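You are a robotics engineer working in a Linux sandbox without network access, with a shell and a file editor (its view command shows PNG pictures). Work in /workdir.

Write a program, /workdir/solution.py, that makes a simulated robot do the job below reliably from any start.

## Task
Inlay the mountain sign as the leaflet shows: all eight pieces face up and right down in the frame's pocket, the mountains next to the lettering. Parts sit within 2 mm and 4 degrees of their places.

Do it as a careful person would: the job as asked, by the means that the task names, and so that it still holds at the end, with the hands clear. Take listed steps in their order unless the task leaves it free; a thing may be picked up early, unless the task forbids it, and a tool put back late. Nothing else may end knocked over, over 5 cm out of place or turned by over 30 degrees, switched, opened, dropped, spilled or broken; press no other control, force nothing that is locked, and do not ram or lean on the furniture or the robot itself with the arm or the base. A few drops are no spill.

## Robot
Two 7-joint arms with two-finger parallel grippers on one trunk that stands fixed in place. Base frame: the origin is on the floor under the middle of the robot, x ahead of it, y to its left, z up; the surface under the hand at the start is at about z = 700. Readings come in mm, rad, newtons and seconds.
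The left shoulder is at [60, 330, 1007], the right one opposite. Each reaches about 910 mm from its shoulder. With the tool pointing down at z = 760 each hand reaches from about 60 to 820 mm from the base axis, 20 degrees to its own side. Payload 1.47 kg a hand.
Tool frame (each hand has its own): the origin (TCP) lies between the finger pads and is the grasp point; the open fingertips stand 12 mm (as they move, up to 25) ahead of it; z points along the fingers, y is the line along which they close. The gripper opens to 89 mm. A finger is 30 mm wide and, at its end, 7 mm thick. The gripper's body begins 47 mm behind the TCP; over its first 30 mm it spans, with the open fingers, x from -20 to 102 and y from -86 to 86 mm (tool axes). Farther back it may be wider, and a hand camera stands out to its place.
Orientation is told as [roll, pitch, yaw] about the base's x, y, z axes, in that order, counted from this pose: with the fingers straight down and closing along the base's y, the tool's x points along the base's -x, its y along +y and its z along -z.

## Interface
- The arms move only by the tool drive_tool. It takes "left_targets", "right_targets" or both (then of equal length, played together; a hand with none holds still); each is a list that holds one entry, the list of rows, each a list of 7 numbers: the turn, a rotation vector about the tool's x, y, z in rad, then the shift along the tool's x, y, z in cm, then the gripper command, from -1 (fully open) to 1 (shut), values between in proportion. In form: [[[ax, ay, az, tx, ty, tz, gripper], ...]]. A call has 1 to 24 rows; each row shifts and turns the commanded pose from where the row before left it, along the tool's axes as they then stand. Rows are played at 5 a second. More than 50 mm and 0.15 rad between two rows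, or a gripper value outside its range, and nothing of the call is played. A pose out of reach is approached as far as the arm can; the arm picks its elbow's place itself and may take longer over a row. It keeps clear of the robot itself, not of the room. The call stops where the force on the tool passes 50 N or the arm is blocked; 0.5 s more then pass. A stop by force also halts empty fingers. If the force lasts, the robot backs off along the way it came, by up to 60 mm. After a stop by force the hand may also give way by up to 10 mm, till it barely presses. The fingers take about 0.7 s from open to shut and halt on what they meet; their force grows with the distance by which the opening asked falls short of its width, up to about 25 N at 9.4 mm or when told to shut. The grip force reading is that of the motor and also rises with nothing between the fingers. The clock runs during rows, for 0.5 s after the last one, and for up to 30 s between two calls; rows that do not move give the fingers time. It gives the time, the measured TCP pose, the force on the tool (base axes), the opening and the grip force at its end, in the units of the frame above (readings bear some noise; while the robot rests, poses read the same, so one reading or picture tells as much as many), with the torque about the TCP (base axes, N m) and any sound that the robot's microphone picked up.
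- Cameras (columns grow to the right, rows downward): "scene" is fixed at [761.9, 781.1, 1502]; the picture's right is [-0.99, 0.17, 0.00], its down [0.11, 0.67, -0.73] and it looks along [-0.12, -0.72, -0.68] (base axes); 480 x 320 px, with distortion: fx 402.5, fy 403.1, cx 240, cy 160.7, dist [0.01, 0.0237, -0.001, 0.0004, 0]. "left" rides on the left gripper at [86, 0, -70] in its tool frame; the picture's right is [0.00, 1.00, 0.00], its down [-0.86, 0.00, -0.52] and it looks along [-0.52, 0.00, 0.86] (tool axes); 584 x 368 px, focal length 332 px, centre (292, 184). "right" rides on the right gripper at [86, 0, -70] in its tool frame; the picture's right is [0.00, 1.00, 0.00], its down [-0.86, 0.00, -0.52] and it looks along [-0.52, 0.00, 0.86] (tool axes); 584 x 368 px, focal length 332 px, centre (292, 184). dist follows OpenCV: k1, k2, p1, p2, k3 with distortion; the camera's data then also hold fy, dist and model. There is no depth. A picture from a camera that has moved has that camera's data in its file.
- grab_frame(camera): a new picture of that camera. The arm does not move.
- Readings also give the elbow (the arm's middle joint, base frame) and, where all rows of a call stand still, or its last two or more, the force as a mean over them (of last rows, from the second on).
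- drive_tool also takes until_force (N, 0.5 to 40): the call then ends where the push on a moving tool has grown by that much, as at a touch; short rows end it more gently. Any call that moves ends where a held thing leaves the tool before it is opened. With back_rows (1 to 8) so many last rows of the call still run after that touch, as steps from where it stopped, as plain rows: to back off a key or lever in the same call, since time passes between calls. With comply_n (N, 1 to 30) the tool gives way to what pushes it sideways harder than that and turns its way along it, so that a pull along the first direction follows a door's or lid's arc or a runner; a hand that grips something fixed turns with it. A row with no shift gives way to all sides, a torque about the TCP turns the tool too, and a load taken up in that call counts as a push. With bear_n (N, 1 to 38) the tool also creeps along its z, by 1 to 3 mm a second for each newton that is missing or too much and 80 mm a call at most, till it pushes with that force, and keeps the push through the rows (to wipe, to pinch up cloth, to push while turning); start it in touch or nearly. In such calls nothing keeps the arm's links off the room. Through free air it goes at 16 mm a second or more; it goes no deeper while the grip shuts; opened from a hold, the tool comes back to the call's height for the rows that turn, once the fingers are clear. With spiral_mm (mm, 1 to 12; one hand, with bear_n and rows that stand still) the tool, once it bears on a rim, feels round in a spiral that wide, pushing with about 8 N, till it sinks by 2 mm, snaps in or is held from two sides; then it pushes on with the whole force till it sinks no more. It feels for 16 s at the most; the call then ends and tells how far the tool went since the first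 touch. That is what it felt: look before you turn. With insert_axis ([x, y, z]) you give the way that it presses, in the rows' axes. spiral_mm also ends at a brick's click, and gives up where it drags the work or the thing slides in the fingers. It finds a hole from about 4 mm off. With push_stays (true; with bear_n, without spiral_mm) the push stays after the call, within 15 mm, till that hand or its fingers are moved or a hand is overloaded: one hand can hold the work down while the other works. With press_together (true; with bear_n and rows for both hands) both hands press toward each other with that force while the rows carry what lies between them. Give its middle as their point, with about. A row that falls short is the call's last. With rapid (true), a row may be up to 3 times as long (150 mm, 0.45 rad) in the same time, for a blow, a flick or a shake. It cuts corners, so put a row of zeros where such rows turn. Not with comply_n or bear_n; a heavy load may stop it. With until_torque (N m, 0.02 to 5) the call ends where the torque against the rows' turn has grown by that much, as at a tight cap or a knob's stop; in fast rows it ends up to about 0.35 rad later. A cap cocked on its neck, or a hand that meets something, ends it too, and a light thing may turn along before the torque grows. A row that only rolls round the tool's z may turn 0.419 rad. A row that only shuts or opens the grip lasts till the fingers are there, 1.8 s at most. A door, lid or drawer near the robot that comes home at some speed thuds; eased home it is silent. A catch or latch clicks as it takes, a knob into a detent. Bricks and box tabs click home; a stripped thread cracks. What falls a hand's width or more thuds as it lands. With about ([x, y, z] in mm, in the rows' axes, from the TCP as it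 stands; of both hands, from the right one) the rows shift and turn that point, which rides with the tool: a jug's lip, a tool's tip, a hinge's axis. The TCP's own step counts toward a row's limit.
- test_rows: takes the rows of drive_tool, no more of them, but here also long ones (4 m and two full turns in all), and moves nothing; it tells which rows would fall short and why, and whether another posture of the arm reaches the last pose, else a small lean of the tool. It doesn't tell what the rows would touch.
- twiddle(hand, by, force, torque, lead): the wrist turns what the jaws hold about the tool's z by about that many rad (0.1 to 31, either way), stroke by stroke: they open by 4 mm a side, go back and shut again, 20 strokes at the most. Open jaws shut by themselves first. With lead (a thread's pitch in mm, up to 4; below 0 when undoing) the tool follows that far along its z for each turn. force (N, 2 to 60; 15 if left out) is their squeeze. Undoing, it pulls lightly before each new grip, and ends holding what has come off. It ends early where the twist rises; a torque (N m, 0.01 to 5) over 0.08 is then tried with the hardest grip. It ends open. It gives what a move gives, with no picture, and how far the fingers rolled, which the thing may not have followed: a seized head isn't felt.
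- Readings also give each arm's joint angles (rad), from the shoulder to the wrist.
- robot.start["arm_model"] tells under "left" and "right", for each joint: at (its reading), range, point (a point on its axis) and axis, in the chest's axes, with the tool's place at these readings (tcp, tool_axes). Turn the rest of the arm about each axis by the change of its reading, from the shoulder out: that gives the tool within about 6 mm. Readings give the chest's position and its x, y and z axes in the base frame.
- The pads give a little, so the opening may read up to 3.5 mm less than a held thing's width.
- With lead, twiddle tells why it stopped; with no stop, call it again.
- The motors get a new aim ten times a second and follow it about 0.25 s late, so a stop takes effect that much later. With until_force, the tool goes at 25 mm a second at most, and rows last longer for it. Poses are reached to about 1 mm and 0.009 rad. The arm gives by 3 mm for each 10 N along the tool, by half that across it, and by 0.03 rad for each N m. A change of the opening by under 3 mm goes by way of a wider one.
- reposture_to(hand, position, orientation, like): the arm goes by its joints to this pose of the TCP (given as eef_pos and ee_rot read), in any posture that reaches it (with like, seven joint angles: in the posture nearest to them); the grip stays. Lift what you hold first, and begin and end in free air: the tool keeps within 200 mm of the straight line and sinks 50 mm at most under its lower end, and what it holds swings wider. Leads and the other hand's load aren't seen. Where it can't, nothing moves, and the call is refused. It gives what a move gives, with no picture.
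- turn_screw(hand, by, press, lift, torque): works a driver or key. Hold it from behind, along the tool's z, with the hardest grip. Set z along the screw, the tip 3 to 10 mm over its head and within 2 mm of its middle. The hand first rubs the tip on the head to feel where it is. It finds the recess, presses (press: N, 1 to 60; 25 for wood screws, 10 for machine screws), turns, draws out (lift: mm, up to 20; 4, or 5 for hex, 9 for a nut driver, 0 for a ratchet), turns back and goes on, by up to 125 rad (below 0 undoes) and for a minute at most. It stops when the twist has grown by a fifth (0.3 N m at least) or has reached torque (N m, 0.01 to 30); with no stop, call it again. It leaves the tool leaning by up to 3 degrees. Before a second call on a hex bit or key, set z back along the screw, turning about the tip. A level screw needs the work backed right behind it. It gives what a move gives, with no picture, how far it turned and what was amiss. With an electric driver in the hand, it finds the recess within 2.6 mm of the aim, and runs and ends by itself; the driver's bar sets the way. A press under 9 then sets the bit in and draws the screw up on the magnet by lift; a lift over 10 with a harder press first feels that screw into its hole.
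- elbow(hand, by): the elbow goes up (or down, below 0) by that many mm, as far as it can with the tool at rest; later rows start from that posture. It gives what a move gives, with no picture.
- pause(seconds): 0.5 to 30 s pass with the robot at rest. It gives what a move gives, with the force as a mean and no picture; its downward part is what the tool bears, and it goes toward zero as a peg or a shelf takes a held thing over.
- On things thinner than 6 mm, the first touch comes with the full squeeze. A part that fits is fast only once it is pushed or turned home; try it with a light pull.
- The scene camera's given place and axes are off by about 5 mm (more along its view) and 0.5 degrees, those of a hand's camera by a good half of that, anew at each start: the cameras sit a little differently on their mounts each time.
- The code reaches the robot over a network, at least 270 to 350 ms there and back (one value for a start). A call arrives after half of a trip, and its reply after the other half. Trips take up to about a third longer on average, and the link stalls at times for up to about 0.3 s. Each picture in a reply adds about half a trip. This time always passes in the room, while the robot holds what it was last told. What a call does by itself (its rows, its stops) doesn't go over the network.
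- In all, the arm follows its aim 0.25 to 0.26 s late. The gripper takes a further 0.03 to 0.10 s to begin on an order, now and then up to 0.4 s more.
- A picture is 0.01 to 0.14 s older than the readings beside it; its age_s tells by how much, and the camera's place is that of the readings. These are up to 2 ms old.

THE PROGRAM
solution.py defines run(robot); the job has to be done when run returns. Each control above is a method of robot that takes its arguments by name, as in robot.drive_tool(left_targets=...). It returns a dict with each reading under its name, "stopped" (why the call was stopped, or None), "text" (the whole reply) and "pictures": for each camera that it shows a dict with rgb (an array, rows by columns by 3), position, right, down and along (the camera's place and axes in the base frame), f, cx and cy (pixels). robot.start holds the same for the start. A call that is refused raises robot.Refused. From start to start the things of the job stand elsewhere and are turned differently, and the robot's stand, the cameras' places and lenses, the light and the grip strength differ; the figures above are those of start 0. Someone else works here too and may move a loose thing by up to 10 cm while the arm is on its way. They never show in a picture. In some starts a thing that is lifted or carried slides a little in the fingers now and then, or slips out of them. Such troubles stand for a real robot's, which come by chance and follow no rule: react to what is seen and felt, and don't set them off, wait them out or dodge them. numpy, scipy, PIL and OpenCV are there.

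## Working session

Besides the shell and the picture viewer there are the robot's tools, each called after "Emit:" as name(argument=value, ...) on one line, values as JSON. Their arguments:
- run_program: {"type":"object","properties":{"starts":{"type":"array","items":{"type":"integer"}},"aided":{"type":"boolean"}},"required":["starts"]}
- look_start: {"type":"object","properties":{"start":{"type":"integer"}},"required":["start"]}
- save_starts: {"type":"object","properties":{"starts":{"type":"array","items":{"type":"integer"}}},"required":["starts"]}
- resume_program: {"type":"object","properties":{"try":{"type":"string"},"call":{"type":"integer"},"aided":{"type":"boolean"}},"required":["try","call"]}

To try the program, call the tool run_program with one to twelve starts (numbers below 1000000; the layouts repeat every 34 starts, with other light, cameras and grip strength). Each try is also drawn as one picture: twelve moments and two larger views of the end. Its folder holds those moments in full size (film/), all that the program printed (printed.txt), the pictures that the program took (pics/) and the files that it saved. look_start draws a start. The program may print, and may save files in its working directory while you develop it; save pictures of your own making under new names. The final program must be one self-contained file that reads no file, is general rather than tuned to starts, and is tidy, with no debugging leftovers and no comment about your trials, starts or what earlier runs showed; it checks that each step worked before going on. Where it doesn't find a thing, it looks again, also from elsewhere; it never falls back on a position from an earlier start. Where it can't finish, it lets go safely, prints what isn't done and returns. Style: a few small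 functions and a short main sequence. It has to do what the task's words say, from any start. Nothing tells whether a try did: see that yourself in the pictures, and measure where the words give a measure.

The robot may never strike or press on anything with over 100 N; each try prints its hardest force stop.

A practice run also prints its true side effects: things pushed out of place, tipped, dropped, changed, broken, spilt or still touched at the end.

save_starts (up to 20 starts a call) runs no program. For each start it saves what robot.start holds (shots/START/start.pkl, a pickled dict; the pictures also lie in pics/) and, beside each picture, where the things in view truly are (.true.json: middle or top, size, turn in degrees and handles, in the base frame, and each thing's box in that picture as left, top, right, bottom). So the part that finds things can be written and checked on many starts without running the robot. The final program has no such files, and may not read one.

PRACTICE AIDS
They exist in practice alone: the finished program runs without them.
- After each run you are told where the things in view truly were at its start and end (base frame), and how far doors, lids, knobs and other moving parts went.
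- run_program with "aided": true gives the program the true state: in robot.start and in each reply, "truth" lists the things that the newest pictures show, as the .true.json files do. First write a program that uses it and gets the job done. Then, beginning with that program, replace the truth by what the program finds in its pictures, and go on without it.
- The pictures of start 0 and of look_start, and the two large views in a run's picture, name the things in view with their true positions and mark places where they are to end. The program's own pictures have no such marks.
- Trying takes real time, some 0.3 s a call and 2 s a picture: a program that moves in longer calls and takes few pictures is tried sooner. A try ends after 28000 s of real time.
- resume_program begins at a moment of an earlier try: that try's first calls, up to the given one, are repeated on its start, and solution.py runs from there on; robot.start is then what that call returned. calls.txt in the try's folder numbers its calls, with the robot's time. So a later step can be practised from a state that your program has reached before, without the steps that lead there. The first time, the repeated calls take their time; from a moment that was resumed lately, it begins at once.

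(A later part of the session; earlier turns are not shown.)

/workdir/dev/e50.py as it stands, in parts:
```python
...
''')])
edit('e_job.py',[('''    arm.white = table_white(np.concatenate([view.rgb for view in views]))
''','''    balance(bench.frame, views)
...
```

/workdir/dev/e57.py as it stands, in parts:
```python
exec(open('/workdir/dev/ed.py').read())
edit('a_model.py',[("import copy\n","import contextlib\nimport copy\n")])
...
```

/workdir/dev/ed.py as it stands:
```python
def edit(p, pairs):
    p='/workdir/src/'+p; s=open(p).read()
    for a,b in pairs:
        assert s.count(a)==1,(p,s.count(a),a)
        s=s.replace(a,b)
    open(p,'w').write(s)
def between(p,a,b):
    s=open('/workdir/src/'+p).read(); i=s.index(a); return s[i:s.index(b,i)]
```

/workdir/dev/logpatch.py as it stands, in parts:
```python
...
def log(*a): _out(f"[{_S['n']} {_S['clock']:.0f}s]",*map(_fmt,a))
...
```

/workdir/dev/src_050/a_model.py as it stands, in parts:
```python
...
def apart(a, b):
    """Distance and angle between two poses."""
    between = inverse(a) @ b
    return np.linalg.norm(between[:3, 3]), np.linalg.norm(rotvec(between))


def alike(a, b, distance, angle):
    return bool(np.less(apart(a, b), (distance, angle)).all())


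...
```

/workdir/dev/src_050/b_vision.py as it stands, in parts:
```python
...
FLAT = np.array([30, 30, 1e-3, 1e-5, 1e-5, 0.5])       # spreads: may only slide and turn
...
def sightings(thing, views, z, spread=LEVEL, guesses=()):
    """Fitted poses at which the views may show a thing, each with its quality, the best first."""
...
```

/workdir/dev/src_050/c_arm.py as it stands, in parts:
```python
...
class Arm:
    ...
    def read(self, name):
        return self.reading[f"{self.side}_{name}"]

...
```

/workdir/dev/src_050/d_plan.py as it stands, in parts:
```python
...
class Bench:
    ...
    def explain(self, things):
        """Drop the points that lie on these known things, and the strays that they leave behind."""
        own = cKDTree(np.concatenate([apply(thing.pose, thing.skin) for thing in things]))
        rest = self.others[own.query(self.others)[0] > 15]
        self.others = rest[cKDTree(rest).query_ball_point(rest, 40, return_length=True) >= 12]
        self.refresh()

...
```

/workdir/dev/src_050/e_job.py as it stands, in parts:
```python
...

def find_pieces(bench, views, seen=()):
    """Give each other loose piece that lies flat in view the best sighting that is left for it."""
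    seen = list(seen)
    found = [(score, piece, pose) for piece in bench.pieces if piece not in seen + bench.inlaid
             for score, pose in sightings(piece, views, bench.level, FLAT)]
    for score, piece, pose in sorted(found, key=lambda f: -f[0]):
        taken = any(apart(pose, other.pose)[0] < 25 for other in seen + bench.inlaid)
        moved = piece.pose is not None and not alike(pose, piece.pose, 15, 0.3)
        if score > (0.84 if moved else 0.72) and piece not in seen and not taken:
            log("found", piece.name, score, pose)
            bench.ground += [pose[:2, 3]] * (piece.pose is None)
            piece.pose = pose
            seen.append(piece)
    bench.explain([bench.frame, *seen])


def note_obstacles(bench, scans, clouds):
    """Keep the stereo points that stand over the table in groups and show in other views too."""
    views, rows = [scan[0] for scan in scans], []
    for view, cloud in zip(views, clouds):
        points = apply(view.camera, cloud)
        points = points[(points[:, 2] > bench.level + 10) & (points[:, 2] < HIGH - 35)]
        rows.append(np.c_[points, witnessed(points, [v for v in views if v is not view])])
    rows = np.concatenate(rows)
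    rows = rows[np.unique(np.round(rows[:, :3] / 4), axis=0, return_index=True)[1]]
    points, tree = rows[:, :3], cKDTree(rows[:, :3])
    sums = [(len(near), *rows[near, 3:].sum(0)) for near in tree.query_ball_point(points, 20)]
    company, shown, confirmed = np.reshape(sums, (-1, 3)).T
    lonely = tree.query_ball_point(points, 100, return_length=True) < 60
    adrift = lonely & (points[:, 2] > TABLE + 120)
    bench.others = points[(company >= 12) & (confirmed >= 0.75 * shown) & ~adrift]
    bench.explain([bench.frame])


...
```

View /workdir/dev/a.png

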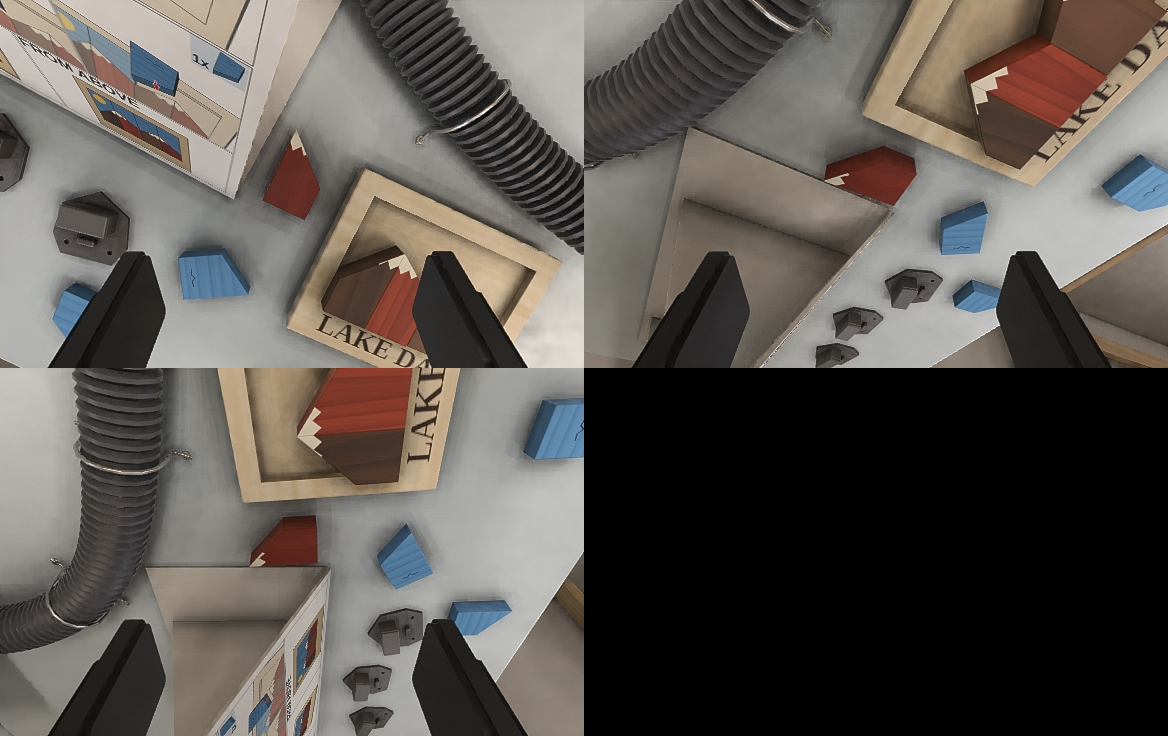

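```bash
cd /workdir && cat > dev/e60.py <<'E'
exec(open('/workdir/dev/ed.py').read())
edit('e_job.py',[(between('e_job.py','def find_pieces','def note_obstacles'),'''def find_pieces(bench, views, seen=()):
    """Give each other loose piece that lies flat in view the best sighting that is left for it."""
    def doubt(piece, pose):
        """What a sighting has to score: more if it says that the piece has moved."""
        return 0.72 if piece.pose is None or alike(pose, piece.pose, 15, 0.3) else 0.84

    seen = list(seen)
    found = [(score - doubt(piece, pose), piece, pose)
             for piece in bench.pieces if piece not in seen + bench.inlaid
             for score, pose in sightings(piece, views, bench.level, FLAT)]
    for margin, piece, pose in sorted(found, key=lambda f: -f[0]):
        taken = any(apart(pose, other.pose)[0] < 25 for other in seen + bench.inlaid)
        if margin > 0 and piece not in seen and not taken:
            log("found", piece.name, margin, pose)
            bench.ground += [pose[:2, 3]] * (piece.pose is None)
            piece.pose = pose
            seen.append(piece)
    bench.explain([bench.frame, *seen])


''')])
E
python3 dev/e60.py && sed -n 1,494p src/d_plan.py
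```

```text
# ---------------------------------------------------------------- planning

PINCH, DEEP = 6.0, 12.0             # how far below a piece's face the fingertips grip
WIDTH = STRIP - 2 * KERF
LIFT = 33.0                         # pieces are carried low, just clear of the others
TALL = TABLE + 42                   # higher than any part of the sign
CRAMPED = 1.6                       # a crowding at which the hand has to feel its way


def over_table(pose, boxes):
    """The hand's clearance over the table, which the fingers may come much nearer."""
    up = pose[2, :3] * [1, 0, 1] - [0, abs(pose[2, 1]), 0]
    heights = np.minimum(boxes[:, 0] * up, boxes[:, 1] * up).sum(1) + pose[2, 3] - TABLE
    return min(10 * (heights[:2].min() - 1), heights[2:].min() - 5)


class Bench:
    """What is known of the work place, and which arm is at work."""

    def __init__(self, robot):
        self.arms = [Arm(robot, "left"), Arm(robot, "right")]
        self.frame = Frame()
        self.pieces = [Piece(strip, sky) for sky in (False, True) for strip in range(4)]
        self.others = np.zeros((0, 3))      # points on everything else that stands up
        self.ground = []                    # places where things were seen to lie on the table
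        self.failed = []                    # poses of the hand at which a grasp went wrong
        self.active = self.plan = None
        self.surveyed = False
        self.slides = 0                     # how often the frame has been drawn to another place
        self.refresh()

    @property
    def inlaid(self):
        return [piece for piece in self.pieces if piece.inlaid]

    @property
    def due(self):
        """The next piece in the leaflet's order, or None."""
        return next((piece for piece in self.pieces if not piece.inlaid), None)

    @property
    def level(self):
        """The table's height."""
        return TABLE if self.frame.pose is None else self.frame.pose[2, 3]

    @property
    def tall(self):
        """Points on things that may get between a camera and the work."""
        return self.others[self.others[:, 2] > TALL]

    def explain(self, things):
        """Drop the points that lie on these known things, and the strays that they leave behind."""
        own = cKDTree(np.concatenate([apply(thing.pose, thing.skin) for thing in things]))
        rest = self.others[own.query(self.others)[0] > 15]
        self.others = rest[cKDTree(rest).query_ball_point(rest, 40, return_length=True) >= 12]
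        self.refresh()

    def refresh(self, without=None):
        """Gather the points that the hand has to keep clear of, each with a margin."""
        for piece in self.inlaid:
            piece.pose = self.frame.pose @ piece.slot
        things = [t for t in [self.frame, *self.pieces] if t.pose is not None and t is not without]
        known = np.concatenate([np.zeros((0, 3))] + [apply(t.pose, t.skin) for t in things])
        self.points = np.r_[known, self.others]
        self.margins = np.r_[np.zeros(len(known)), np.clip((self.others[:, 2] - TABLE) / 30, 0, 3)]
        self.lofty = np.r_[np.zeros(len(known), bool), self.others[:, 2] > TALL]
        self.tree = cKDTree(self.points)
        self.relief = Relief(things, self.level)

    def clearance(self, arm, pose, gap, load=None, among=True):
        """Free distance round the hand, its forearm and its load (points in tool axes)."""
        boxes = hand_boxes(gap)
        _, _, wrist, forearm = arm.posture(pose)
        links = wrist - np.outer([0, 70, 140, 210], forearm)
        free = min(30.0, over_table(pose, boxes),
                   self.tree.query(links, distance_upper_bound=99)[0].min() - 68)
        if load is not None:
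            distance, index = self.tree.query(apply(pose, load))
            ease = np.where(self.points[index, 2] < TALL, 3, 1)
            free = min(free, (ease * (distance - 3)).min(), apply(pose, load)[:, 2].min() - TABLE)
        local = apply(inverse(pose), self.points)
        local[:, 1] = np.abs(local[:, 1])
        low, high = boxes[:, 0].min(0) - 30, boxes[:, 1].max(0) + 30
        near = ((local > low) & (local < high)).all(axis=1) & among
        if near.any():
            free = min(free, (box_distance(boxes, local[near]) - self.margins[near]).min())
        return free

    def catches(self, pose, width):
        """Whether the fingers would meet anything else as they shut to this width."""
        x, y, z = apply(inverse(pose), self.points).T
        swept = (np.abs(x) < 16) & (np.abs(np.abs(y) - width / 2 - 3) < 6)
        return (swept & (z > -20) & (z < fingertip(width) - 2)).any()

    def crowding(self, arm, pose, gap):
        """A cost for having the hand near something tall that is no part of the sign."""
        return max(0, 20 - self.clearance(arm, pose, gap, among=self.lofty)) / 10


def raised(arm, pose, height):
    """The pose lifted to a height, and drawn toward the shoulder as far as the arm needs."""
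    pose = shift(z=max(0, height - pose[2, 3])) @ pose
    inward = unit((arm.shoulder - pose[:3, 3]) * [1, 1, 0])
    for _ in range(40):
        if arm.posture(pose)[0] < FULL_STRETCH:
            break
        pose = shift(*inward * 8) @ pose
    return pose


def detours(arm, start, end):
    """Lists of stops between two poses: straight, then ever higher and farther drawn back."""
    yield [start, end]
    low = max(start[2, 3], end[2, 3])
    for height in np.unique(np.minimum(low + np.r_[0, 10, 25:400:35], HIGH)):
        for back in ((0, 0), (70, 0), (0, 70), (140, 0), (0, 140), (140, 140)):
            stops = [pose @ shift(z=-by) for pose, by in zip((start, end), back)]
            if max(pose[2, 3] for pose in stops) <= height + 70:
                yield [start, *(raised(arm, pose, height) for pose in stops), end]


def route(bench, arm, start, roll, end, gap, load=None):
    """The lowest clear way between two poses as a list of poses, and whether even that is tight."""
    wanted = min([18] + [bench.clearance(arm, p, gap, load) for p in (start, end)]) - 2
    best, aligned = (-np.inf, None), arm.posture(start)[3] @ start[:3, 2]
    for stops in detours(arm, start, end):
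        path, angle, free = [], roll, wanted
        for a, b in zip(stops, stops[1:]):
            if np.abs(a - b).max() > 1e-3:
                leg, angle = arm.line(a, angle, b, step=40.0 if load is None else 30.0)
                path += leg
        for pose in path:
            if arm.posture(pose)[3] @ pose[:3, 2] > max(0.96, aligned):
                free = -np.inf              # the wrist would turn over
            if free > best[0]:
                free = min(free, bench.clearance(arm, pose, gap, load))
        if free == wanted:
            return path or [end], False
        best = max(best, (free, path), key=lambda way: way[0])
    return best[1], best[0] < min(wanted, 2) - 1


def sidesteps(arm, pose):
    """Three poses a little apart, for seeing in depth."""
    right, down = (pose @ arm.mount)[:3, :2].T
    outward = pose[:3, 3] - arm.shoulder
    return [shift(*65 * step) @ pose
            for step in (np.zeros(3), down * np.sign(down[2]), right * -np.sign(right @ outward))]


def stations(bench, view, count=7):
    """High poses of a hand from which the space round the frame is best seen, taken together."""
    arm, view, middle = view.arm, copy.copy(view), bench.frame.pose[:3, 3]
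    space = np.mgrid[-360:361:60, -360:361:60, 0:281:140].reshape(3, -1).T
    space = space[np.hypot(*space[:, :2].T) < 385] + middle
    poses, merits = [], []
    for x, y, azimuth, lean in itertools.product(
            range(-400, 1, 100), range(-300, 301, 100), around(12), (-0.3, 0.1, 0.45, 0.75)):
        steps = sidesteps(arm, shift(middle[0] + x, middle[1] + y, HIGH) @ tool(azimuth, lean))
        if not all(arm.reaches(pose, EASY_STRETCH - 30) for pose in steps):
            continue
        sight = space - (steps[0] @ arm.mount)[:3, 3]
        distance = np.linalg.norm(sight, axis=1)
        merit = np.minimum(1, 450 / distance) * (distance > 220)
        merit *= np.where(space[:, 2] > middle[2], 1, -1.5 * sight[:, 2] / distance)
        for view.hand in steps:
            merit *= view.shows(view.project(np.eye(4), space), 12)
        poses.append(steps[0])
        merits.append(merit)
    chosen = []
    for _ in range(count):
        covered = np.max([np.zeros(len(space))] + [merits[k] for k in chosen], axis=0)
        chosen.append(np.maximum(merits, covered).sum(1).argmax())
    return sorted((poses[k] for k in chosen), key=lambda p: arm.posture(p)[1] * -np.sign(arm.roll))


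def viewpoints(bench, arm, target, distance, roll=None, lean=0.0, lowest=TABLE + 60):
    """Hand poses with the camera aimed at a point, those near this roll and lean first."""
    roll, found = arm.roll if roll is None else roll, []
    for azimuth, extra in itertools.product(around(24), (0, -0.2, 0.2, -0.4, 0.4)):
        pose = tool(azimuth, lean + extra)
        pose = shift(*target - apply(pose @ arm.mount, np.array([0, 0, distance]))) @ pose
        if arm.reaches(pose, EASY_STRETCH - 15) and pose[2, 3] > lowest:
            found.append((abs(arm.posture(pose)[1] - roll) + 5 * abs(extra), pose))
    return (pose for _, pose in sorted(found, key=lambda f: f[0])
            if bench.clearance(arm, pose, OPEN) > 25)


def touching(bench, arm, point):
    """The handiest clear pose of the hand with the shut fingertips on a point."""
    found, higher = [], bench.points[:, 2] > point[2] + 3
    for azimuth, lean in itertools.product(around(48), np.arange(-6, 7) * 0.15):
        pose = tool(heading(bench.frame.pose) + azimuth, lean)
        tip = np.array([12 * np.sign(lean), 0, fingertip(SHUT)])
        pose = shift(*point - apply(pose, tip) + [0, 0, 3 * np.sin(abs(lean))]) @ pose
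        if arm.works_at(pose):
            effort = abs(arm.posture(pose)[1] - arm.roll) + 4 * abs(lean) + 9 * (abs(lean) > 0.4)
            found.append((effort, pose))
    for _, pose in sorted(found, key=lambda f: f[0]):
        if all(bench.clearance(arm, shift(z=z) @ pose, SHUT, among=higher) > 2 for z in (0, 20)):
            return pose
    raise Trouble("no room for the fingertips")


def pad_points(width, azimuth, lean, depth):
    """Tool pose that puts the pads' lowest corner so deep under z = 0, and the pad under z = 0."""
    pad = np.mgrid[-15:15.1:1.0, 0:1, -30:0.1:0.5].reshape(3, -1).T + [0, 0, fingertip(width)]
    pose = tool(azimuth, lean)
    pad = apply(pose, pad)
    rise = -depth - pad[:, 2].min()
    return shift(z=rise) @ pose, pad[pad[:, 2] + rise < 0]


def pinch(piece, azimuth, lean):
    """Tool pose in a piece's axes for a grip on the top of its two parallel sides.

    The fingers then fit over the neighbours: they stay short of the piece's underside by more
    than the pocket is shallower than it, and beside a sky piece they stay behind the peaks.
    """
    pose, pad = pad_points(WIDTH, azimuth, lean, PINCH)
    ys = np.sort(piece.outline[:, 1])
    if piece.sky:
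        along = ys[1] + 4 - pad_points(WIDTH, azimuth, lean, DEEP)[1][:, 1].min()
    else:
        along = min(0, ys[2] - 14) - pad[:, 1].mean()
    across = (piece.outline[:, 0].min() + piece.outline[:, 0].max()) / 2
    return shift(across, along, piece.height) @ pose


def jaws(piece):
    """Lines along which a piece can be squeezed: direction, middle, its depth, width and strain."""
    half = piece.height / 2
    yield np.array([0, 0, 1.0]), np.array([0, 0, half]), DEEP + 7, piece.height, 0.0
    square = [np.arctan2(*(b - a)[::-1]) % np.pi for a, b, _ in sides(piece.outline)]
    for azimuth in np.unique(np.round(np.r_[square, np.arange(24) * np.pi / 24], 5)):
        along, across = apply(turn(z=-azimuth), at_height(piece.outline, 0)).T[:2]
        width = np.ptp(across)
        one, other = along[across < across.min() + 0.01], along[across > across.max() - 0.01]
        low, high = max(one.min(), other.min()), min(one.max(), other.max())
        if low - high < 0.25 * width and width < OPEN - 9:
            strain = 0.4 * (4 - len(one) - len(other)) + 4 * max(0, low - high) / width
            spots = [((low + high) / 2, 0)]
            if high - low > 16:             # parallel sides: also at the ends, and by the top
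                spots = itertools.product((np.clip(0, low + 8, high - 8), low + 2, high - 2),
                                          (0, DEEP - PINCH))
            for spot, higher in spots:
                middle = apply(turn(z=azimuth), np.array([spot, across.min() + width / 2, half]))
                yield (turn(z=azimuth)[:3, 1], middle, half + higher, width,
                       strain + abs(spot) / 25 + higher / 4)


def holds(piece, up):
    """Deep grips from above on a piece: the tool's pose in its axes, width and strain."""
    for line, middle, depth, width, strain in jaws(piece):
        steep = line @ up
        if abs(steep) < 0.7:
            top, axes = unit(up - steep * line), np.eye(4)
            axes[:3] = np.c_[np.cross(line, top), line, top, middle + depth * top]
            for flip, lean in itertools.product((0, np.pi), np.radians(np.arange(-60, 46, 5))):
                pose, pad = pad_points(width, flip, lean, DEEP + 4 * abs(lean))
                yield (axes @ shift(*-pad[:, :2].mean(0)) @ pose, width,
                       strain + 2 * abs(lean) + 2 * abs(steep))


def attitudes(piece, pose):
    """How a piece that lies so may be let go on z = 0, in groups that are no worse than that.

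    The first group is flat, or leaning so as to fall face up; then on a side; then face down.
    """
    leaning = tipped(piece, 0.7) if slant(pose) > 0.3 else []
    groups = [[np.eye(4), *leaning], tipped(piece, np.pi / 2), tipped(piece, np.pi)[:1]]
    return [[shift(z=-apply(t, piece.corners)[:, 2].min()) @ t for t in group]
            for group in groups[:1 + round(slant(pose) / (np.pi / 2))]]


class Plan:
    """One pick and place: the tool's pose in the piece's axes, and where the piece is to go."""

    def __init__(self, arm, grasp, width, cost, limit, goal=None):
        self.arm, self.grasp, self.width, self.cost, self.limit = arm, grasp, width, cost, limit
        self.goal = goal                    # a pose on the table, or None for its slot
        self.gap = self.origin = None       # the fingers' opening, and where the piece was taken


def hover(pose):
    """Where the hand waits before a grasp: back along the fingers, with the piece in view."""
    return pose @ shift(z=-60)


def lifted(pose):
    """Where the hand carries a piece that it takes up or lays down at this pose."""
    return pose @ shift(z=LIFT / pose[2, 2])


def overhead(arm, pose):
    """Where the hand comes down from to reach this pose over the frame."""
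    return raised(arm, pose, pose[2, 3] + LIFT)


def room_to_grasp(bench, plan, place):
    """The best opening of the fingers for a piece at a place, and the clearance with it."""
    pose, best = place @ plan.grasp, (-np.inf, None)
    if not (plan.arm.reaches(pose, plan.limit) and plan.arm.reaches(hover(pose), plan.limit)):
        return best
    tried = any(alike(pose, other, 8, 0.12) for other in bench.failed)
    if tried or bench.catches(pose, plan.width):
        return best
    for spare in (9.0, 6.0, 3.5):
        gap = min(OPEN, plan.width + 2 * spare)
        free = (gap - plan.width) / 2 - 1
        for back in (0, 30, 60):
            if free > max(best[0], 0):
                free = min(free, bench.clearance(plan.arm, pose @ shift(z=-back), gap))
        best = max(best, (free, gap))
        if not -7 < free < 5:
            break
    return best


def slot_pinches(bench, piece, frame):
    """Plans that reach a piece's slot with the frame at this pose, each after its crowding."""
    for lean, arm, azimuth in itertools.product(sorted(np.radians(np.arange(-20, 21, 4)), key=abs),
                                                bench.arms, (np.pi / 2, -np.pi / 2)):
        grasp = pinch(piece, azimuth, lean)
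        pose = frame @ piece.slot @ grasp
        if arm.works_at(pose):
            crowding = bench.crowding(arm, pose, WIDTH + 10)
            cost = (12 * lean ** 2 + 2 * abs(lean) + max(0, arm.posture(pose)[0] - 600) / 50
                    + crowding + 0.4 * (arm is not bench.active) + 0.3 * (not arm.calibrated))
            yield crowding, Plan(arm, grasp, WIDTH, cost, WORK_STRETCH)


def slot_plans(bench, piece):
    """Pinches with which an arm can put a piece into its slot, the most comfortable first."""
    found = list(slot_pinches(bench, piece, bench.frame.pose))
    if not found:
        raise Trouble(f"the slot of the {piece.name} is out of reach")
    bearable = max(CRAMPED, min(crowding for crowding, _ in found) + 0.25)
    return sorted((plan for crowding, plan in found if crowding < bearable), key=lambda p: p.cost)


def rim_plans(bench):
    """Grips on the frame's rim for which there is room, the most comfortable first."""
    plans, low, high = [], bench.frame.outline.min(0), bench.frame.outline.max(0)
    spots = [(x, 36, np.pi / 2, high[0] - POCKET[2]) for x in (low[0], high[0])]
    spots += [(x, y, 0, abs(y - wall)) for x in (-55, 0, 55)
              for y, wall in ((low[1], POCKET[1]), (high[1], POCKET[3]))]
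    for (x, y, azimuth, width), flip, lean, arm in itertools.product(
            spots, (0, np.pi), np.radians(np.arange(-30, 31, 10)), bench.arms):
        pose, pad = pad_points(width, azimuth + flip, lean, PINCH - 1)
        middle = np.clip((x, y), low + width / 2, high - width / 2) - pad[:, :2].mean(0)
        plan = Plan(arm, shift(*middle, RIM) @ pose, width, 3 * abs(lean), WORK_STRETCH)
        free, plan.gap = room_to_grasp(bench, plan, bench.frame.pose)
        if free >= 2:
            plan.cost += (0.4 * (arm is not bench.active) + max(0, 6 - free) / 4
                          + bench.crowding(arm, bench.frame.pose @ plan.grasp, plan.gap))
            plans.append(plan)
    return sorted(plans, key=lambda p: p.cost)


def frame_plan(bench):
    """If an open slot is out of reach or cramped, the least slide of the frame that helps."""
    def serves(step):
        frame = shift(*step) @ bench.frame.pose
        return all(any(crowding < CRAMPED for crowding, _ in slot_pinches(bench, piece, frame))
                   for piece in loose)

    def cost(step):
        in_the_way = body.query(things - step, distance_upper_bound=6)[0] < 6
        return np.linalg.norm(step) + in_the_way.sum()

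    loose = [piece for piece in bench.pieces if not piece.inlaid]
    bench.refresh(without=bench.frame)
    if serves(np.zeros(3)):
        return None
    plans, body = rim_plans(bench), cKDTree(apply(bench.frame.pose, bench.frame.skin))
    things = np.concatenate([bench.others, *(apply(piece.pose, piece.skin)
                                             for piece in loose if piece.pose is not None)])
    steps = [turn(z=angle)[:3, 0] * far for angle in around(16) for far in range(20, 121, 10)]
    for step in sorted(steps, key=cost) if plans else []:
        if serves(step - 10 * unit(step)) and serves(step):
            for plan in plans:
                plan.goal = shift(*step) @ bench.frame.pose
                leave = plan.goal @ plan.grasp
                if plan.arm.works_at(leave) and bench.crowding(plan.arm, leave, plan.gap) < CRAMPED:
                    return plan
    return None


def direct_plans(bench, piece, least, most):
    """Ways to take a piece straight into its slot, by pinches so much costlier than the best."""
    plans, possible = [], slot_plans(bench, piece) if slant(piece.pose) < 0.05 else []
    for plan in [plan for plan in possible if least <= plan.cost - possible[0].cost < most]:
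        free, plan.gap = room_to_grasp(bench, plan, piece.pose)
        if free >= 2:
            rolls = [plan.arm.posture(place @ plan.grasp)[1]
                     for place in (piece.pose, bench.frame.pose @ piece.slot)]
            plan.cost += (max(0, 5 - free) / 5 + 0.1 * abs(rolls[0] - rolls[1])
                          + bench.crowding(plan.arm, piece.pose @ plan.grasp, plan.gap))
            plans.append(plan)
    yield from sorted(plans, key=lambda p: p.cost)[:6]


def astray(bench, spot):
    """How far a spot lies outside the part of the table on which the things were found."""
    hull = cv2.convexHull(np.array(bench.ground, np.float32))
    return max(0, -cv2.pointPolygonTest(hull, tuple(map(float, spot)), True))


def free_spots(bench):
    """Points of that part of the table, the roomiest first."""
    (x0, y0), (x1, y1) = np.min(bench.ground, axis=0), np.max(bench.ground, axis=0)
    spots = np.array([spot for spot in np.mgrid[x0:x1:12, y0:y1:12].reshape(2, -1).T
                      if astray(bench, spot) < 5])
    room = cKDTree(bench.points[:, :2]).query(spots)[0]
    chosen = []
    for spot in spots[np.argsort(-room)][:(room > 30).sum()]:
        if all(np.linalg.norm(spot - other) > 30 for other in chosen):
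            chosen.append(spot)
    return chosen


def table_plans(bench, piece, pose, group):
    """Holds on a piece that lies so, with an attitude to let go in as the goal, cheapest first."""
    plans = []
    for (grasp, width, strain), attitude in itertools.product(holds(piece, pose[2, :3]), group):
        take, leave, boxes = pose @ grasp, shift(z=TABLE) @ attitude @ grasp, hand_boxes(width + 7)
        if leave[2, 2] < -0.48 and over_table(take, boxes) > 0 and over_table(leave, boxes) >= 4:
            cost = strain + 3 * (0 < slant(attitude) < 1) + 3 * max(0, leave[2, 2] + 0.7)
            plans += [Plan(arm, grasp, width, cost, FULL_STRETCH, attitude) for arm in bench.arms]
    return sorted(plans, key=lambda p: p.cost)


def resting_place(bench, piece, plan, attitude):
    """Where a piece held by this plan can be let go in this attitude, and be taken up again."""
    if slant(attitude) < 1:
        rest, onward = np.eye(4), slot_plans(bench, piece)
    else:
        better = attitudes(piece, attitude)[-2]
        rest, onward = attitude, table_plans(bench, piece, shift(z=TABLE) @ attitude, better)[:16]
    ground, first, best = cKDTree(bench.points[:, :2]), [*onward, plan][0], (np.inf, None)
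    for spot, extra in itertools.product(free_spots(bench), sorted(np.pi - around(12), key=abs)):
        base = shift(*spot, bench.level) @ turn(z=heading(bench.frame.pose) + extra)
        margin = ground.query(apply(base @ rest, piece.shell)[:, :2])[0].min()
        way = apart(piece.pose @ plan.grasp, base @ attitude @ plan.grasp)
        cost = max(0, 25 - margin) / 15
        cost += np.dot(way, (0.004, 0.5)) if slant(attitude) else 0.3 * abs(extra)
        stale = any(alike(base @ rest, pose, 15, 0.4) for pose in [piece.pose, *piece.awkward])
        if stale or margin < 8 or cost >= best[0]:
            continue
        if room_to_grasp(bench, plan, base @ attitude)[0] >= 4:
            then = (p.cost - first.cost for p in onward if cost + p.cost - first.cost < best[0]
                    and room_to_grasp(bench, p, base @ rest)[0] >= 4)
            cost += next(then, np.linalg.norm(spot - first.arm.shoulder[:2]) / 50)
            best = min(best, (cost, base @ attitude), key=lambda b: b[0])
    return best[1]


def fetch_plans(bench, piece):
    """Ways to bring a piece from an awkward place to a better one on the table."""
    for group in attitudes(piece, piece.pose):
        plans = []
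        for plan in table_plans(bench, piece, piece.pose, group):
            arm, take = plan.arm, piece.pose @ plan.grasp
            free, plan.gap = room_to_grasp(bench, plan, piece.pose)
            if free > 0:
                plan.cost += (max(0, 6 - free) / 2 + 0.3 * (arm is not bench.active)
                              + bench.crowding(arm, take, plan.gap) / 2
                              + max(0, arm.posture(take)[0] - 615) / 30)
                plans.append(plan)
        for plan in sorted(plans, key=lambda p: p.cost)[:15]:
            plan.goal = resting_place(bench, piece, plan, plan.goal)
            if plan.goal is not None:
                yield plan


def way_out(bench, piece):
    """A short slide that frees a piece: up what it leans on, or to where it has the most room."""
    if 0.08 < slant(piece.pose) < 0.8:
        return -16 * unit(piece.pose[:2, 2])
    body = apply(piece.pose, piece.shell)
    walls = cKDTree(bench.points[bench.points[:, 2] > body[:, 2].min() + 3, :2])
    middle, best = body.mean(0)[:2], (-np.inf, np.zeros(2))
    for angle in around(16):
        before = -np.inf
        for step in np.outer(np.arange(0, 41, 5), [np.cos(angle), np.sin(angle)]):
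            distance = walls.query(body[:, :2] + step, distance_upper_bound=30)[0].clip(0, 30)
            room = distance.mean() + distance.min() - astray(bench, middle + step)
            if room < before - 0.5 or astray(bench, middle + step) > max(10, astray(bench, middle)):
                break
            best, before = max(best, (room, step), key=lambda b: b[0]), max(before, room)
    return best[1]
```

```bash
cd /workdir && cat dev/clean.py && cp -r src dev/src_051 && python3 dev/clean.py && python3 -m py_compile solution.py && wc -l solution.py && grep -n -i -E "log\(|pickle|open\(|truth|start [0-9]|trial|debug|TODO" solution.py; awk 'length>100' solution.py | wc -l; grep -n "#" solution.py | cut -c1-170 | head -90
```

```text
import ast,glob,re,builtins
src=''.join(open(f).read() for f in sorted(glob.glob('/workdir/src/[a-f]_*.py')))
tree=ast.parse(src); L=src.split('\n'); drop=set()
def islog(n): return isinstance(n,ast.Expr) and isinstance(n.value,ast.Call) and getattr(n.value.func,'id','')=='log'
for n in ast.walk(tree):
    if islog(n): drop|=set(range(n.lineno,n.end_lineno+1))
    if isinstance(n,ast.FunctionDef) and n.name=='where': drop|=set(range(n.lineno,n.end_lineno+2))
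out='\n'.join(l for k,l in enumerate(L,1) if k not in drop).rstrip('\n')+'\n'
open('/workdir/solution.py','w').write(out)
tree=ast.parse(out)
loads=[n.id for n in ast.walk(tree) if isinstance(n,ast.Name) and isinstance(n.ctx,ast.Load)]
attrs={n.attr for n in ast.walk(tree) if isinstance(n,ast.Attribute) and isinstance(n.ctx,ast.Load)}
stores={n.id for n in ast.walk(tree) if isinstance(n,ast.Name) and isinstance(n.ctx,ast.Store)}
defs={n.name for n in ast.walk(tree) if isinstance(n,(ast.FunctionDef,ast.ClassDef))}
args={a.arg for n in ast.walk(tree) if isinstance(n,ast.arguments) for a in n.args+n.kwonlyargs+[x for x in (n.vararg,n.kwarg) if x]}
imps={(a.asname or a.name) for n in ast.walk(tree) if isinstance(n,(ast.Import,ast.ImportFrom)) for a in n.names}
exc={n.name for n in ast.walk(tree) if isinstance(n,ast.ExceptHandler)}
print('unused',sorted(x for x in defs|imps|stores if x not in loads and x not in attrs and not x.startswith('_') and x!='run'))
print('unused attrs',{n.attr for n in ast.walk(tree) if isinstance(n,ast.Attribute) and isinstance(n.ctx,ast.Store)}-attrs)
print('undefined',sorted(set(loads)-stores-defs-args-imps-exc-set(dir(builtins))))
for f in ast.walk(tree):
    if isinstance(f,ast.FunctionDef):
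        ld={n.id for n in ast.walk(f) if isinstance(n,ast.Name) and isinstance(n.ctx,ast.Load)}
        st={n.id for n in ast.walk(f) if isinstance(n,ast.Name) and isinstance(n.ctx,ast.Store)}|{a.arg for a in f.args.args}
        u=st-ld-{'_','self'}
        if u: print('unused local',f.name,u)
        if f.end_lineno-f.lineno>32: print('long',f.name,f.end_lineno-f.lineno)
print('lines',out.count('\n'),'over 100:',sum(len(l)>100 for l in out.split('\n')),'max',max(map(len,out.split('\n'))))
unused []
unused attrs set()
undefined []
long insert 38
lines 2018 over 100: 0 max 100
2018 solution.py
191:    tints, bins = np.log(colours[:, ::2] / colours[:, 1:2]), np.linspace(-0.5, 0.5, 51)
200:    warm, yellow, bright = np.log(r / g), np.log(g / b), np.maximum(r, b)
536:        grey = cv2.GaussianBlur(np.log(view.rgb + 20) * 60 - 150, (0, 0), 0.7).clip(0, 255)
0
18:RIM, FLOOR = 21.0, 13.0             # heights of the frame's face and of its pocket's floor
20:RIDGE = (32, 74, 46, 66, 30)        # the skyline over the pocket's lower edge, strip by strip
28:# ---------------------------------------------------------------- poses and shapes
123:        self.edges = []                     # start, end and the normals of the two faces
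129:        self.lips = []                      # the sharp edges round a pocket
130:        self.peak = None                    # the corner under a snow cap
170:        self.slot = shift(*middle, FLOOR)   # its place in the frame
174:        self.grasp = None                   # the tool's pose in its axes while it is held
175:        self.awkward = []                   # poses from which it had to be fetched away
179:# ---------------------------------------------------------------- seeing
250:        self.hand[:3, 3] = arm.read("eef_pos")      # the place that the moves are counted from
397:FLAT = np.array([30, 30, 1e-3, 1e-5, 1e-5, 0.5])       # spreads: may only slide and turn
398:LEVEL = np.array([30, 30, 2, 1e-5, 1e-5, 0.5])         # may also lie higher or lower
542:                                  for layer in layers])       # to edges of each direction
690:# ---------------------------------------------------------------- the arms
693:EASY_STRETCH, WORK_STRETCH, FULL_STRETCH = 630.0, 635.0, 642.0      # from shoulder to wrist
696:YAW_STEP = np.radians(0.5)          # the arm takes its aim in such steps, and in whole mm
697:TOUCH = 4.0                         # newtons
698:HIGH = 1030.0                       # the hands pass over everything at this height
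753:        self.gap = OPEN                     # the opening last asked for
757:        self.mount = self.given_mount       # refined by calibrate()
758:        self.white = None                   # the table's colour as the camera shows it
760:        self.load = None                    # the piece in the fingers
916:                break                       # a fingertip stands on something
929:# ---------------------------------------------------------------- planning
931:PINCH, DEEP = 6.0, 12.0             # how far below a piece's face the fingertips grip
933:LIFT = 33.0                         # pieces are carried low, just clear of the others
934:TALL = TABLE + 42                   # higher than any part of the sign
935:CRAMPED = 1.6                       # a crowding at which the hand has to feel its way
952:        self.others = np.zeros((0, 3))      # points on everything else that stands up
953:        self.ground = []                    # places where things were seen to lie on the table
954:        self.failed = []                    # poses of the hand at which a grasp went wrong
957:        self.slides = 0                     # how often the frame has been drawn to another place
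1062:                free = -np.inf              # the wrist would turn over
1171:            if high - low > 16:             # parallel sides: also at the ends, and by the top
1209:        self.goal = goal                    # a pose on the table, or None for its slot
1210:        self.gap = self.origin = None       # the fingers' opening, and where the piece was taken
1423:# ---------------------------------------------------------------- looking round
1468:    if arm.pose[2, 3] < HIGH - 40:      # a joint is at its end; nearer the shoulder it comes free
1691:            return                      # it was glimpsed elsewhere, and a close look bears that out
1695:# ---------------------------------------------------------------- handling the pieces
1697:# Offsets from each piece's slot along the frame's x and y: where it comes down beside its
1698:# neighbours, and where it enters the pocket after easing them aside.
1703:SNUG = (-0.5, -0.6)                                     # where a mountain is let go
1704:HELD = np.array([1, 1, 0.2, 0.01, 0.003, 0.003])        # spreads of a piece that sits fast
1705:SLID = np.array([10, 1, 6, 0.01, 0.3, 0.01])            # and of one that slides, in tool axes
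1770:    bench.failed.append(piece.pose @ plan.grasp)        # until the piece is held
1776:    pose = aim()                        # shutting on a piece that has moved would fling it away
1830:    # The fingertips come down as far as the left neighbour's face, if there is one.
1900:    bench.failed.append(pose)           # until the rim is held
```

Emit:
run_program(starts=[92,93,94,95,96,98,99,100,101,131], aided=false)

```text
start 92: the program ran to its end; ended at 530 s after 290 calls; force stops 0; side effects: none; picture: runs/051_start92/film.png
truly, at the start (base frame, mm): maple sign frame middle [640.0, 286.0, 710.0], turned -81.0 degrees; brown mountain piece middle [600.0, 120.0, 712.0], turned 16.0 degrees; blue sky piece middle [505.0, 109.0, 709.0], turned -80.0 degrees; red mountain piece middle [476.0, 441.0, 712.0], turned -113.0 degrees; blue sky piece middle [477.0, 535.0, 709.0], turned -88.0 degrees; brown mountain piece middle [470.0, 232.0, 712.0], turned -108.0 degrees; blue sky piece middle [589.0, 444.0, 709.0], turned -90.0 degrees; red mountain piece middle [717.0, 478.0, 712.0], turned -65.0 degrees; blue sky piece middle [466.0, 329.0, 709.0], turned -77.0 degrees; cast cap lifter middle [573.0, 581.0, 711.0], turned -76.0 degrees; cast cap lifter middle [593.0, 690.0, 711.0], turned -88.0 degrees
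truly, at the end (base frame, mm): maple sign frame middle [639.0, 287.0, 710.0], turned -81.0 degrees; brown mountain piece middle [624.0, 346.0, 725.0], turned -81.0 degrees; blue sky piece middle [655.0, 351.0, 722.0], turned -81.0 degrees; red mountain piece middle [630.0, 306.0, 725.0], turned -81.0 degrees; blue sky piece middle [668.0, 313.0, 722.0], turned -81.0 degrees; brown mountain piece middle [632.0, 266.0, 725.0], turned -81.0 degrees; blue sky piece middle [675.0, 272.0, 722.0], turned -81.0 degrees; red mountain piece middle [639.0, 227.0, 725.0], turned -81.0 degrees; blue sky piece middle [673.0, 232.0, 722.0], turned -81.0 degrees

start 93: the program ran to its end; ended at 679 s after 363 calls; force stops 0; side effects: none; picture: runs/051_start93/film.png
truly, at the start (base frame, mm): maple sign frame middle [629.0, -69.0, 710.0], turned -134.0 degrees; brown mountain piece middle [500.0, -195.0, 712.0], turned -147.0 degrees; blue sky piece middle [412.0, -75.0, 709.0], turned 65.0 degrees; red mountain piece middle [598.0, 142.0, 712.0], turned -165.0 degrees; blue sky piece middle [669.0, 207.0, 709.0], turned -117.0 degrees; brown mountain piece middle [495.0, -2.0, 712.0], turned -147.0 degrees; blue sky piece middle [714.0, 106.0, 709.0], turned -144.0 degrees; red mountain piece middle [789.0, -12.0, 712.0], turned -120.0 degrees; blue sky piece middle [539.0, 84.0, 709.0], turned -120.0 degrees
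truly, at the end (base frame, mm): maple sign frame middle [628.0, -69.0, 710.0], turned -134.0 degrees; brown mountain piece middle [665.0, -21.0, 725.0], turned -134.0 degrees; blue sky piece middle [688.0, -43.0, 722.0], turned -134.0 degrees; red mountain piece middle [638.0, -50.0, 725.0], turned -134.0 degrees; blue sky piece middle [666.0, -77.0, 722.0], turned -134.0 degrees; brown mountain piece middle [607.0, -76.0, 725.0], turned -134.0 degrees; blue sky piece middle [638.0, -106.0, 722.0], turned -134.0 degrees; red mountain piece middle [580.0, -104.0, 725.0], turned -134.0 degrees; blue sky piece middle [604.0, -129.0, 722.0], turned -134.0 degrees

start 94: the program ran to its end; ended at 613 s after 334 calls; force stops 0; side effects: none; picture: runs/051_start94/film.png
truly, at the start (base frame, mm): maple sign frame middle [559.0, -91.0, 710.0], turned -151.0 degrees; brown mountain piece middle [480.0, -249.0, 712.0], turned -140.0 degrees; blue sky piece middle [320.0, -94.0, 709.0], turned -138.0 degrees; red mountain piece middle [516.0, 137.0, 712.0], turned -123.0 degrees; blue sky piece middle [610.0, 233.0, 709.0], turned -114.0 degrees; brown mountain piece middle [385.0, -32.0, 712.0], turned -133.0 degrees; blue sky piece middle [642.0, 103.0, 709.0], turned 150.0 degrees; red mountain piece middle [692.0, 4.0, 712.0], turned -141.0 degrees; blue sky piece middle [471.0, 69.0, 709.0], turned -126.0 degrees; cast cap lifter middle [710.0, 182.0, 711.0], turned -121.0 degrees
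truly, at the end (base frame, mm): maple sign frame middle [559.0, -90.0, 710.0], turned -151.0 degrees; brown mountain piece middle [608.0, -55.0, 725.0], turned -151.0 degrees; blue sky piece middle [624.0, -82.0, 722.0], turned -151.0 degrees; red mountain piece middle [574.0, -74.0, 725.0], turned -151.0 degrees; blue sky piece middle [592.0, -108.0, 722.0], turned -151.0 degrees; brown mountain piece middle [537.0, -90.0, 725.0], turned -151.0 degrees; blue sky piece middle [558.0, -127.0, 722.0], turned -151.0 degrees; red mountain piece middle [502.0, -109.0, 725.0], turned -151.0 degrees; blue sky piece middle [519.0, -139.0, 722.0], turned -151.0 degrees
Looking again: the brown mountain piece 1 has to be found first.

start 95: the program ran to its end; ended at 721 s after 389 calls; force stops 0; side effects: none; picture: runs/051_start95/film.png
truly, at the start (base frame, mm): maple sign frame middle [642.0, -245.0, 710.0], turned -119.0 degrees; brown mountain piece middle [523.0, -357.0, 712.0], turned -121.0 degrees; blue sky piece middle [391.0, -205.0, 709.0], turned -65.0 degrees; red mountain piece middle [628.0, 7.0, 712.0], turned -135.0 degrees; blue sky piece middle [704.0, 97.0, 709.0], turned -150.0 degrees; brown mountain piece middle [465.0, -125.0, 712.0], turned -113.0 degrees; blue sky piece middle [720.0, -98.0, 709.0], turned -133.0 degrees; red mountain piece middle [830.0, -202.0, 712.0], turned -139.0 degrees; blue sky piece middle [582.0, -79.0, 709.0], turned -141.0 degrees; cast cap lifter middle [780.0, 41.0, 711.0], turned -121.0 degrees
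truly, at the end (base frame, mm): maple sign frame middle [646.0, -225.0, 710.0], turned -118.0 degrees; brown mountain piece middle [668.0, -168.0, 725.0], turned -118.0 degrees; blue sky piece middle [697.0, -183.0, 722.0], turned -118.0 degrees; red mountain piece middle [650.0, -204.0, 725.0], turned -118.0 degrees; blue sky piece middle [684.0, -222.0, 722.0], turned -118.0 degrees; brown mountain piece middle [627.0, -237.0, 725.0], turned -118.0 degrees; blue sky piece middle [665.0, -258.0, 722.0], turned -118.0 degrees; red mountain piece middle [609.0, -272.0, 725.0], turned -118.0 degrees; blue sky piece middle [640.0, -289.0, 722.0], turned -118.0 degrees
truly, parts that move: sanding disc turns from 0 (shut) to 360 (open) degrees: 0 at the start, 0 to 0 on the way, 0 at the end
Looking again: the brown mountain piece 3 is not where it was.

start 96: the program ran to its end; ended at 647 s after 356 calls; force stops 0; side effects: none; picture: runs/051_start96/film.png
truly, at the start (base frame, mm): maple sign frame middle [609.0, -223.0, 710.0], turned -133.0 degrees; brown mountain piece middle [498.0, -326.0, 712.0], turned -137.0 degrees; blue sky piece middle [381.0, -204.0, 709.0], turned 31.0 degrees; red mountain piece middle [621.0, 12.0, 712.0], turned -146.0 degrees; blue sky piece middle [697.0, 87.0, 709.0], turned -140.0 degrees; brown mountain piece middle [488.0, -88.0, 712.0], turned -131.0 degrees; blue sky piece middle [695.0, -87.0, 709.0], turned -116.0 degrees; red mountain piece middle [760.0, -145.0, 712.0], turned -155.0 degrees; blue sky piece middle [572.0, -43.0, 709.0], turned -130.0 degrees; cast cap lifter middle [780.0, 41.0, 711.0], turned -121.0 degrees
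truly, at the end (base frame, mm): maple sign frame middle [609.0, -223.0, 710.0], turned -133.0 degrees; brown mountain piece middle [645.0, -174.0, 725.0], turned -132.0 degrees; blue sky piece middle [668.0, -195.0, 722.0], turned -133.0 degrees; red mountain piece middle [618.0, -203.0, 725.0], turned -132.0 degrees; blue sky piece middle [646.0, -229.0, 722.0], turned -133.0 degrees; brown mountain piece middle [588.0, -230.0, 725.0], turned -132.0 degrees; blue sky piece middle [619.0, -258.0, 722.0], turned -133.0 degrees; red mountain piece middle [561.0, -259.0, 725.0], turned -132.0 degrees; blue sky piece middle [586.0, -282.0, 722.0], turned -133.0 degrees
Looking again: the blue sky piece 2 is not where it was.

start 98: the program ran to its end; ended at 728 s after 392 calls; force stops 0; side effects: none; picture: runs/051_start98/film.png
truly, at the start (base frame, mm): maple sign frame middle [637.0, -83.0, 710.0], turned -136.0 degrees; brown mountain piece middle [543.0, -214.0, 712.0], turned -107.0 degrees; blue sky piece middle [396.0, -66.0, 709.0], turned 170.0 degrees; red mountain piece middle [604.0, 156.0, 712.0], turned -154.0 degrees; blue sky piece middle [684.0, 222.0, 709.0], turned -129.0 degrees; brown mountain piece middle [477.0, 9.0, 712.0], turned 37.0 degrees; blue sky piece middle [679.0, 103.0, 709.0], turned -125.0 degrees; red mountain piece middle [819.0, -61.0, 712.0], turned -157.0 degrees; blue sky piece middle [550.0, 100.0, 709.0], turned -145.0 degrees
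truly, at the end (base frame, mm): maple sign frame middle [637.0, -83.0, 710.0], turned -136.0 degrees; brown mountain piece middle [676.0, -36.0, 725.0], turned -136.0 degrees; blue sky piece middle [698.0, -58.0, 722.0], turned -136.0 degrees; red mountain piece middle [647.0, -64.0, 725.0], turned -136.0 degrees; blue sky piece middle [674.0, -91.0, 722.0], turned -136.0 degrees; brown mountain piece middle [616.0, -89.0, 725.0], turned -136.0 degrees; blue sky piece middle [646.0, -119.0, 722.0], turned -136.0 degrees; red mountain piece middle [588.0, -117.0, 725.0], turned -136.0 degrees; blue sky piece middle [612.0, -141.0, 722.0], turned -136.0 degrees
truly, parts that move: sanding disc turns from 0 (shut) to 360 (open) degrees: 0 at the start, 0 to 0 on the way, 0 at the end
Looking again: the brown mountain piece 1 slipped out of the fingers.

start 99: the program ran to its end; ended at 859 s after 473 calls; force stops 0; side effects: none; picture: runs/051_start99/film.png
truly, at the start (base frame, mm): maple sign frame middle [701.0, -174.0, 710.0], turned -129.0 degrees; brown mountain piece middle [536.0, -219.0, 712.0], turned -131.0 degrees; blue sky piece middle [468.0, -153.0, 709.0], turned 105.0 degrees; red mountain piece middle [677.0, 66.0, 712.0], turned -142.0 degrees; blue sky piece middle [721.0, 136.0, 709.0], turned -114.0 degrees; brown mountain piece middle [522.0, -74.0, 712.0], turned -149.0 degrees; blue sky piece middle [744.0, -2.0, 709.0], turned -135.0 degrees; red mountain piece middle [819.0, -61.0, 712.0], turned -139.0 degrees; blue sky piece middle [621.0, 16.0, 709.0], turned -160.0 degrees
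truly, at the end (base frame, mm): maple sign frame middle [684.0, -126.0, 710.0], turned -133.0 degrees; brown mountain piece middle [720.0, -77.0, 725.0], turned -132.0 degrees; blue sky piece middle [744.0, -99.0, 722.0], turned -133.0 degrees; red mountain piece middle [693.0, -106.0, 725.0], turned -132.0 degrees; blue sky piece middle [721.0, -132.0, 722.0], turned -133.0 degrees; brown mountain piece middle [663.0, -133.0, 725.0], turned -132.0 degrees; blue sky piece middle [694.0, -162.0, 722.0], turned -133.0 degrees; red mountain piece middle [636.0, -162.0, 725.0], turned -132.0 degrees; blue sky piece middle [661.0, -185.0, 722.0], turned -133.0 degrees
Looking again: the frame does not feel as high as it looks.

start 100: the program ran to its end; ended at 794 s after 415 calls; force stops 0; side effects: none; picture: runs/051_start100/film.png
truly, at the start (base frame, mm): maple sign frame middle [674.0, -158.0, 710.0], turned -134.0 degrees; brown mountain piece middle [569.0, -246.0, 712.0], turned -131.0 degrees; blue sky piece middle [482.0, -186.0, 709.0], turned -6.0 degrees; red mountain piece middle [671.0, 89.0, 712.0], turned -140.0 degrees; blue sky piece middle [743.0, 156.0, 709.0], turned -141.0 degrees; brown mountain piece middle [545.0, -43.0, 712.0], turned -160.0 degrees; blue sky piece middle [791.0, 2.0, 709.0], turned -147.0 degrees; red mountain piece middle [865.0, -136.0, 712.0], turned -119.0 degrees; blue sky piece middle [624.0, 8.0, 709.0], turned -166.0 degrees; cast cap lifter middle [851.0, 112.0, 711.0], turned -121.0 degrees
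truly, at the end (base frame, mm): maple sign frame middle [674.0, -157.0, 710.0], turned -134.0 degrees; brown mountain piece middle [712.0, -109.0, 725.0], turned -134.0 degrees; blue sky piece middle [735.0, -131.0, 722.0], turned -134.0 degrees; red mountain piece middle [684.0, -138.0, 725.0], turned -134.0 degrees; blue sky piece middle [712.0, -164.0, 722.0], turned -134.0 degrees; brown mountain piece middle [653.0, -164.0, 725.0], turned -134.0 degrees; blue sky piece middle [684.0, -193.0, 722.0], turned -134.0 degrees; red mountain piece middle [626.0, -192.0, 725.0], turned -134.0 degrees; blue sky piece middle [651.0, -216.0, 722.0], turned -134.0 degrees
Looking again: the blue sky piece 2 is not where it was.

start 101: the program ran to its end; ended at 797 s after 411 calls; force stops 0; side effects: none; picture: runs/051_start101/film.png
truly, at the start (base frame, mm): maple sign frame middle [655.0, -101.0, 710.0], turned -134.0 degrees; brown mountain piece middle [525.0, -189.0, 712.0], turned -133.0 degrees; blue sky piece middle [446.0, -28.0, 709.0], turned -126.0 degrees; red mountain piece middle [590.0, 139.0, 712.0], turned -137.0 degrees; blue sky piece middle [655.0, 196.0, 709.0], turned -118.0 degrees; brown mountain piece middle [530.0, 0.0, 712.0], turned -108.0 degrees; blue sky piece middle [705.0, 86.0, 709.0], turned -146.0 degrees; red mountain piece middle [806.0, -32.0, 712.0], turned -131.0 degrees; blue sky piece middle [582.0, 58.0, 709.0], turned -133.0 degrees; cast cap lifter middle [780.0, 182.0, 711.0], turned -121.0 degrees; cast cap lifter middle [872.0, 246.0, 711.0], turned -133.0 degrees; cast cap lifter middle [935.0, 337.0, 711.0], turned -145.0 degrees
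truly, at the end (base frame, mm): maple sign frame middle [655.0, -100.0, 710.0], turned -134.0 degrees; brown mountain piece middle [693.0, -53.0, 725.0], turned -134.0 degrees; blue sky piece middle [715.0, -75.0, 722.0], turned -134.0 degrees; red mountain piece middle [665.0, -81.0, 725.0], turned -134.0 degrees; blue sky piece middle [692.0, -108.0, 722.0], turned -134.0 degrees; brown mountain piece middle [634.0, -107.0, 725.0], turned -134.0 degrees; blue sky piece middle [664.0, -136.0, 722.0], turned -134.0 degrees; red mountain piece middle [606.0, -136.0, 725.0], turned -134.0 degrees; blue sky piece middle [631.0, -161.0, 722.0], turned -135.0 degrees
Looking again: the red mountain piece 2 is not where it was.

start 131: the program ran to its end; ended at 844 s after 449 calls; force stops 0; side effects: none; picture: runs/051_start131/film.png
truly, at the start (base frame, mm): maple sign frame middle [690.0, -88.0, 710.0], turned -145.0 degrees; brown mountain piece middle [582.0, -196.0, 712.0], turned -143.0 degrees; blue sky piece middle [499.0, -110.0, 709.0], turned -130.0 degrees; red mountain piece middle [656.0, 145.0, 712.0], turned -151.0 degrees; blue sky piece middle [755.0, 247.0, 709.0], turned -100.0 degrees; brown mountain piece middle [581.0, 13.0, 712.0], turned -140.0 degrees; blue sky piece middle [780.0, 104.0, 709.0], turned -125.0 degrees; red mountain piece middle [819.0, 7.0, 712.0], turned -158.0 degrees; blue sky piece middle [621.0, 67.0, 709.0], turned -145.0 degrees
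truly, at the end (base frame, mm): maple sign frame middle [662.0, -86.0, 710.0], turned -146.0 degrees; brown mountain piece middle [708.0, -47.0, 725.0], turned -146.0 degrees; blue sky piece middle [726.0, -74.0, 722.0], turned -146.0 degrees; red mountain piece middle [675.0, -70.0, 725.0], turned -146.0 degrees; blue sky piece middle [697.0, -101.0, 722.0], turned -146.0 degrees; brown mountain piece middle [640.0, -88.0, 725.0], turned -146.0 degrees; blue sky piece middle [664.0, -124.0, 722.0], turned -146.0 degrees; red mountain piece middle [607.0, -111.0, 725.0], turned -146.0 degrees; blue sky piece middle [625.0, -139.0, 722.0], turned -146.0 degrees
Looking again: the fingers missed the brown mountain piece 1.
```

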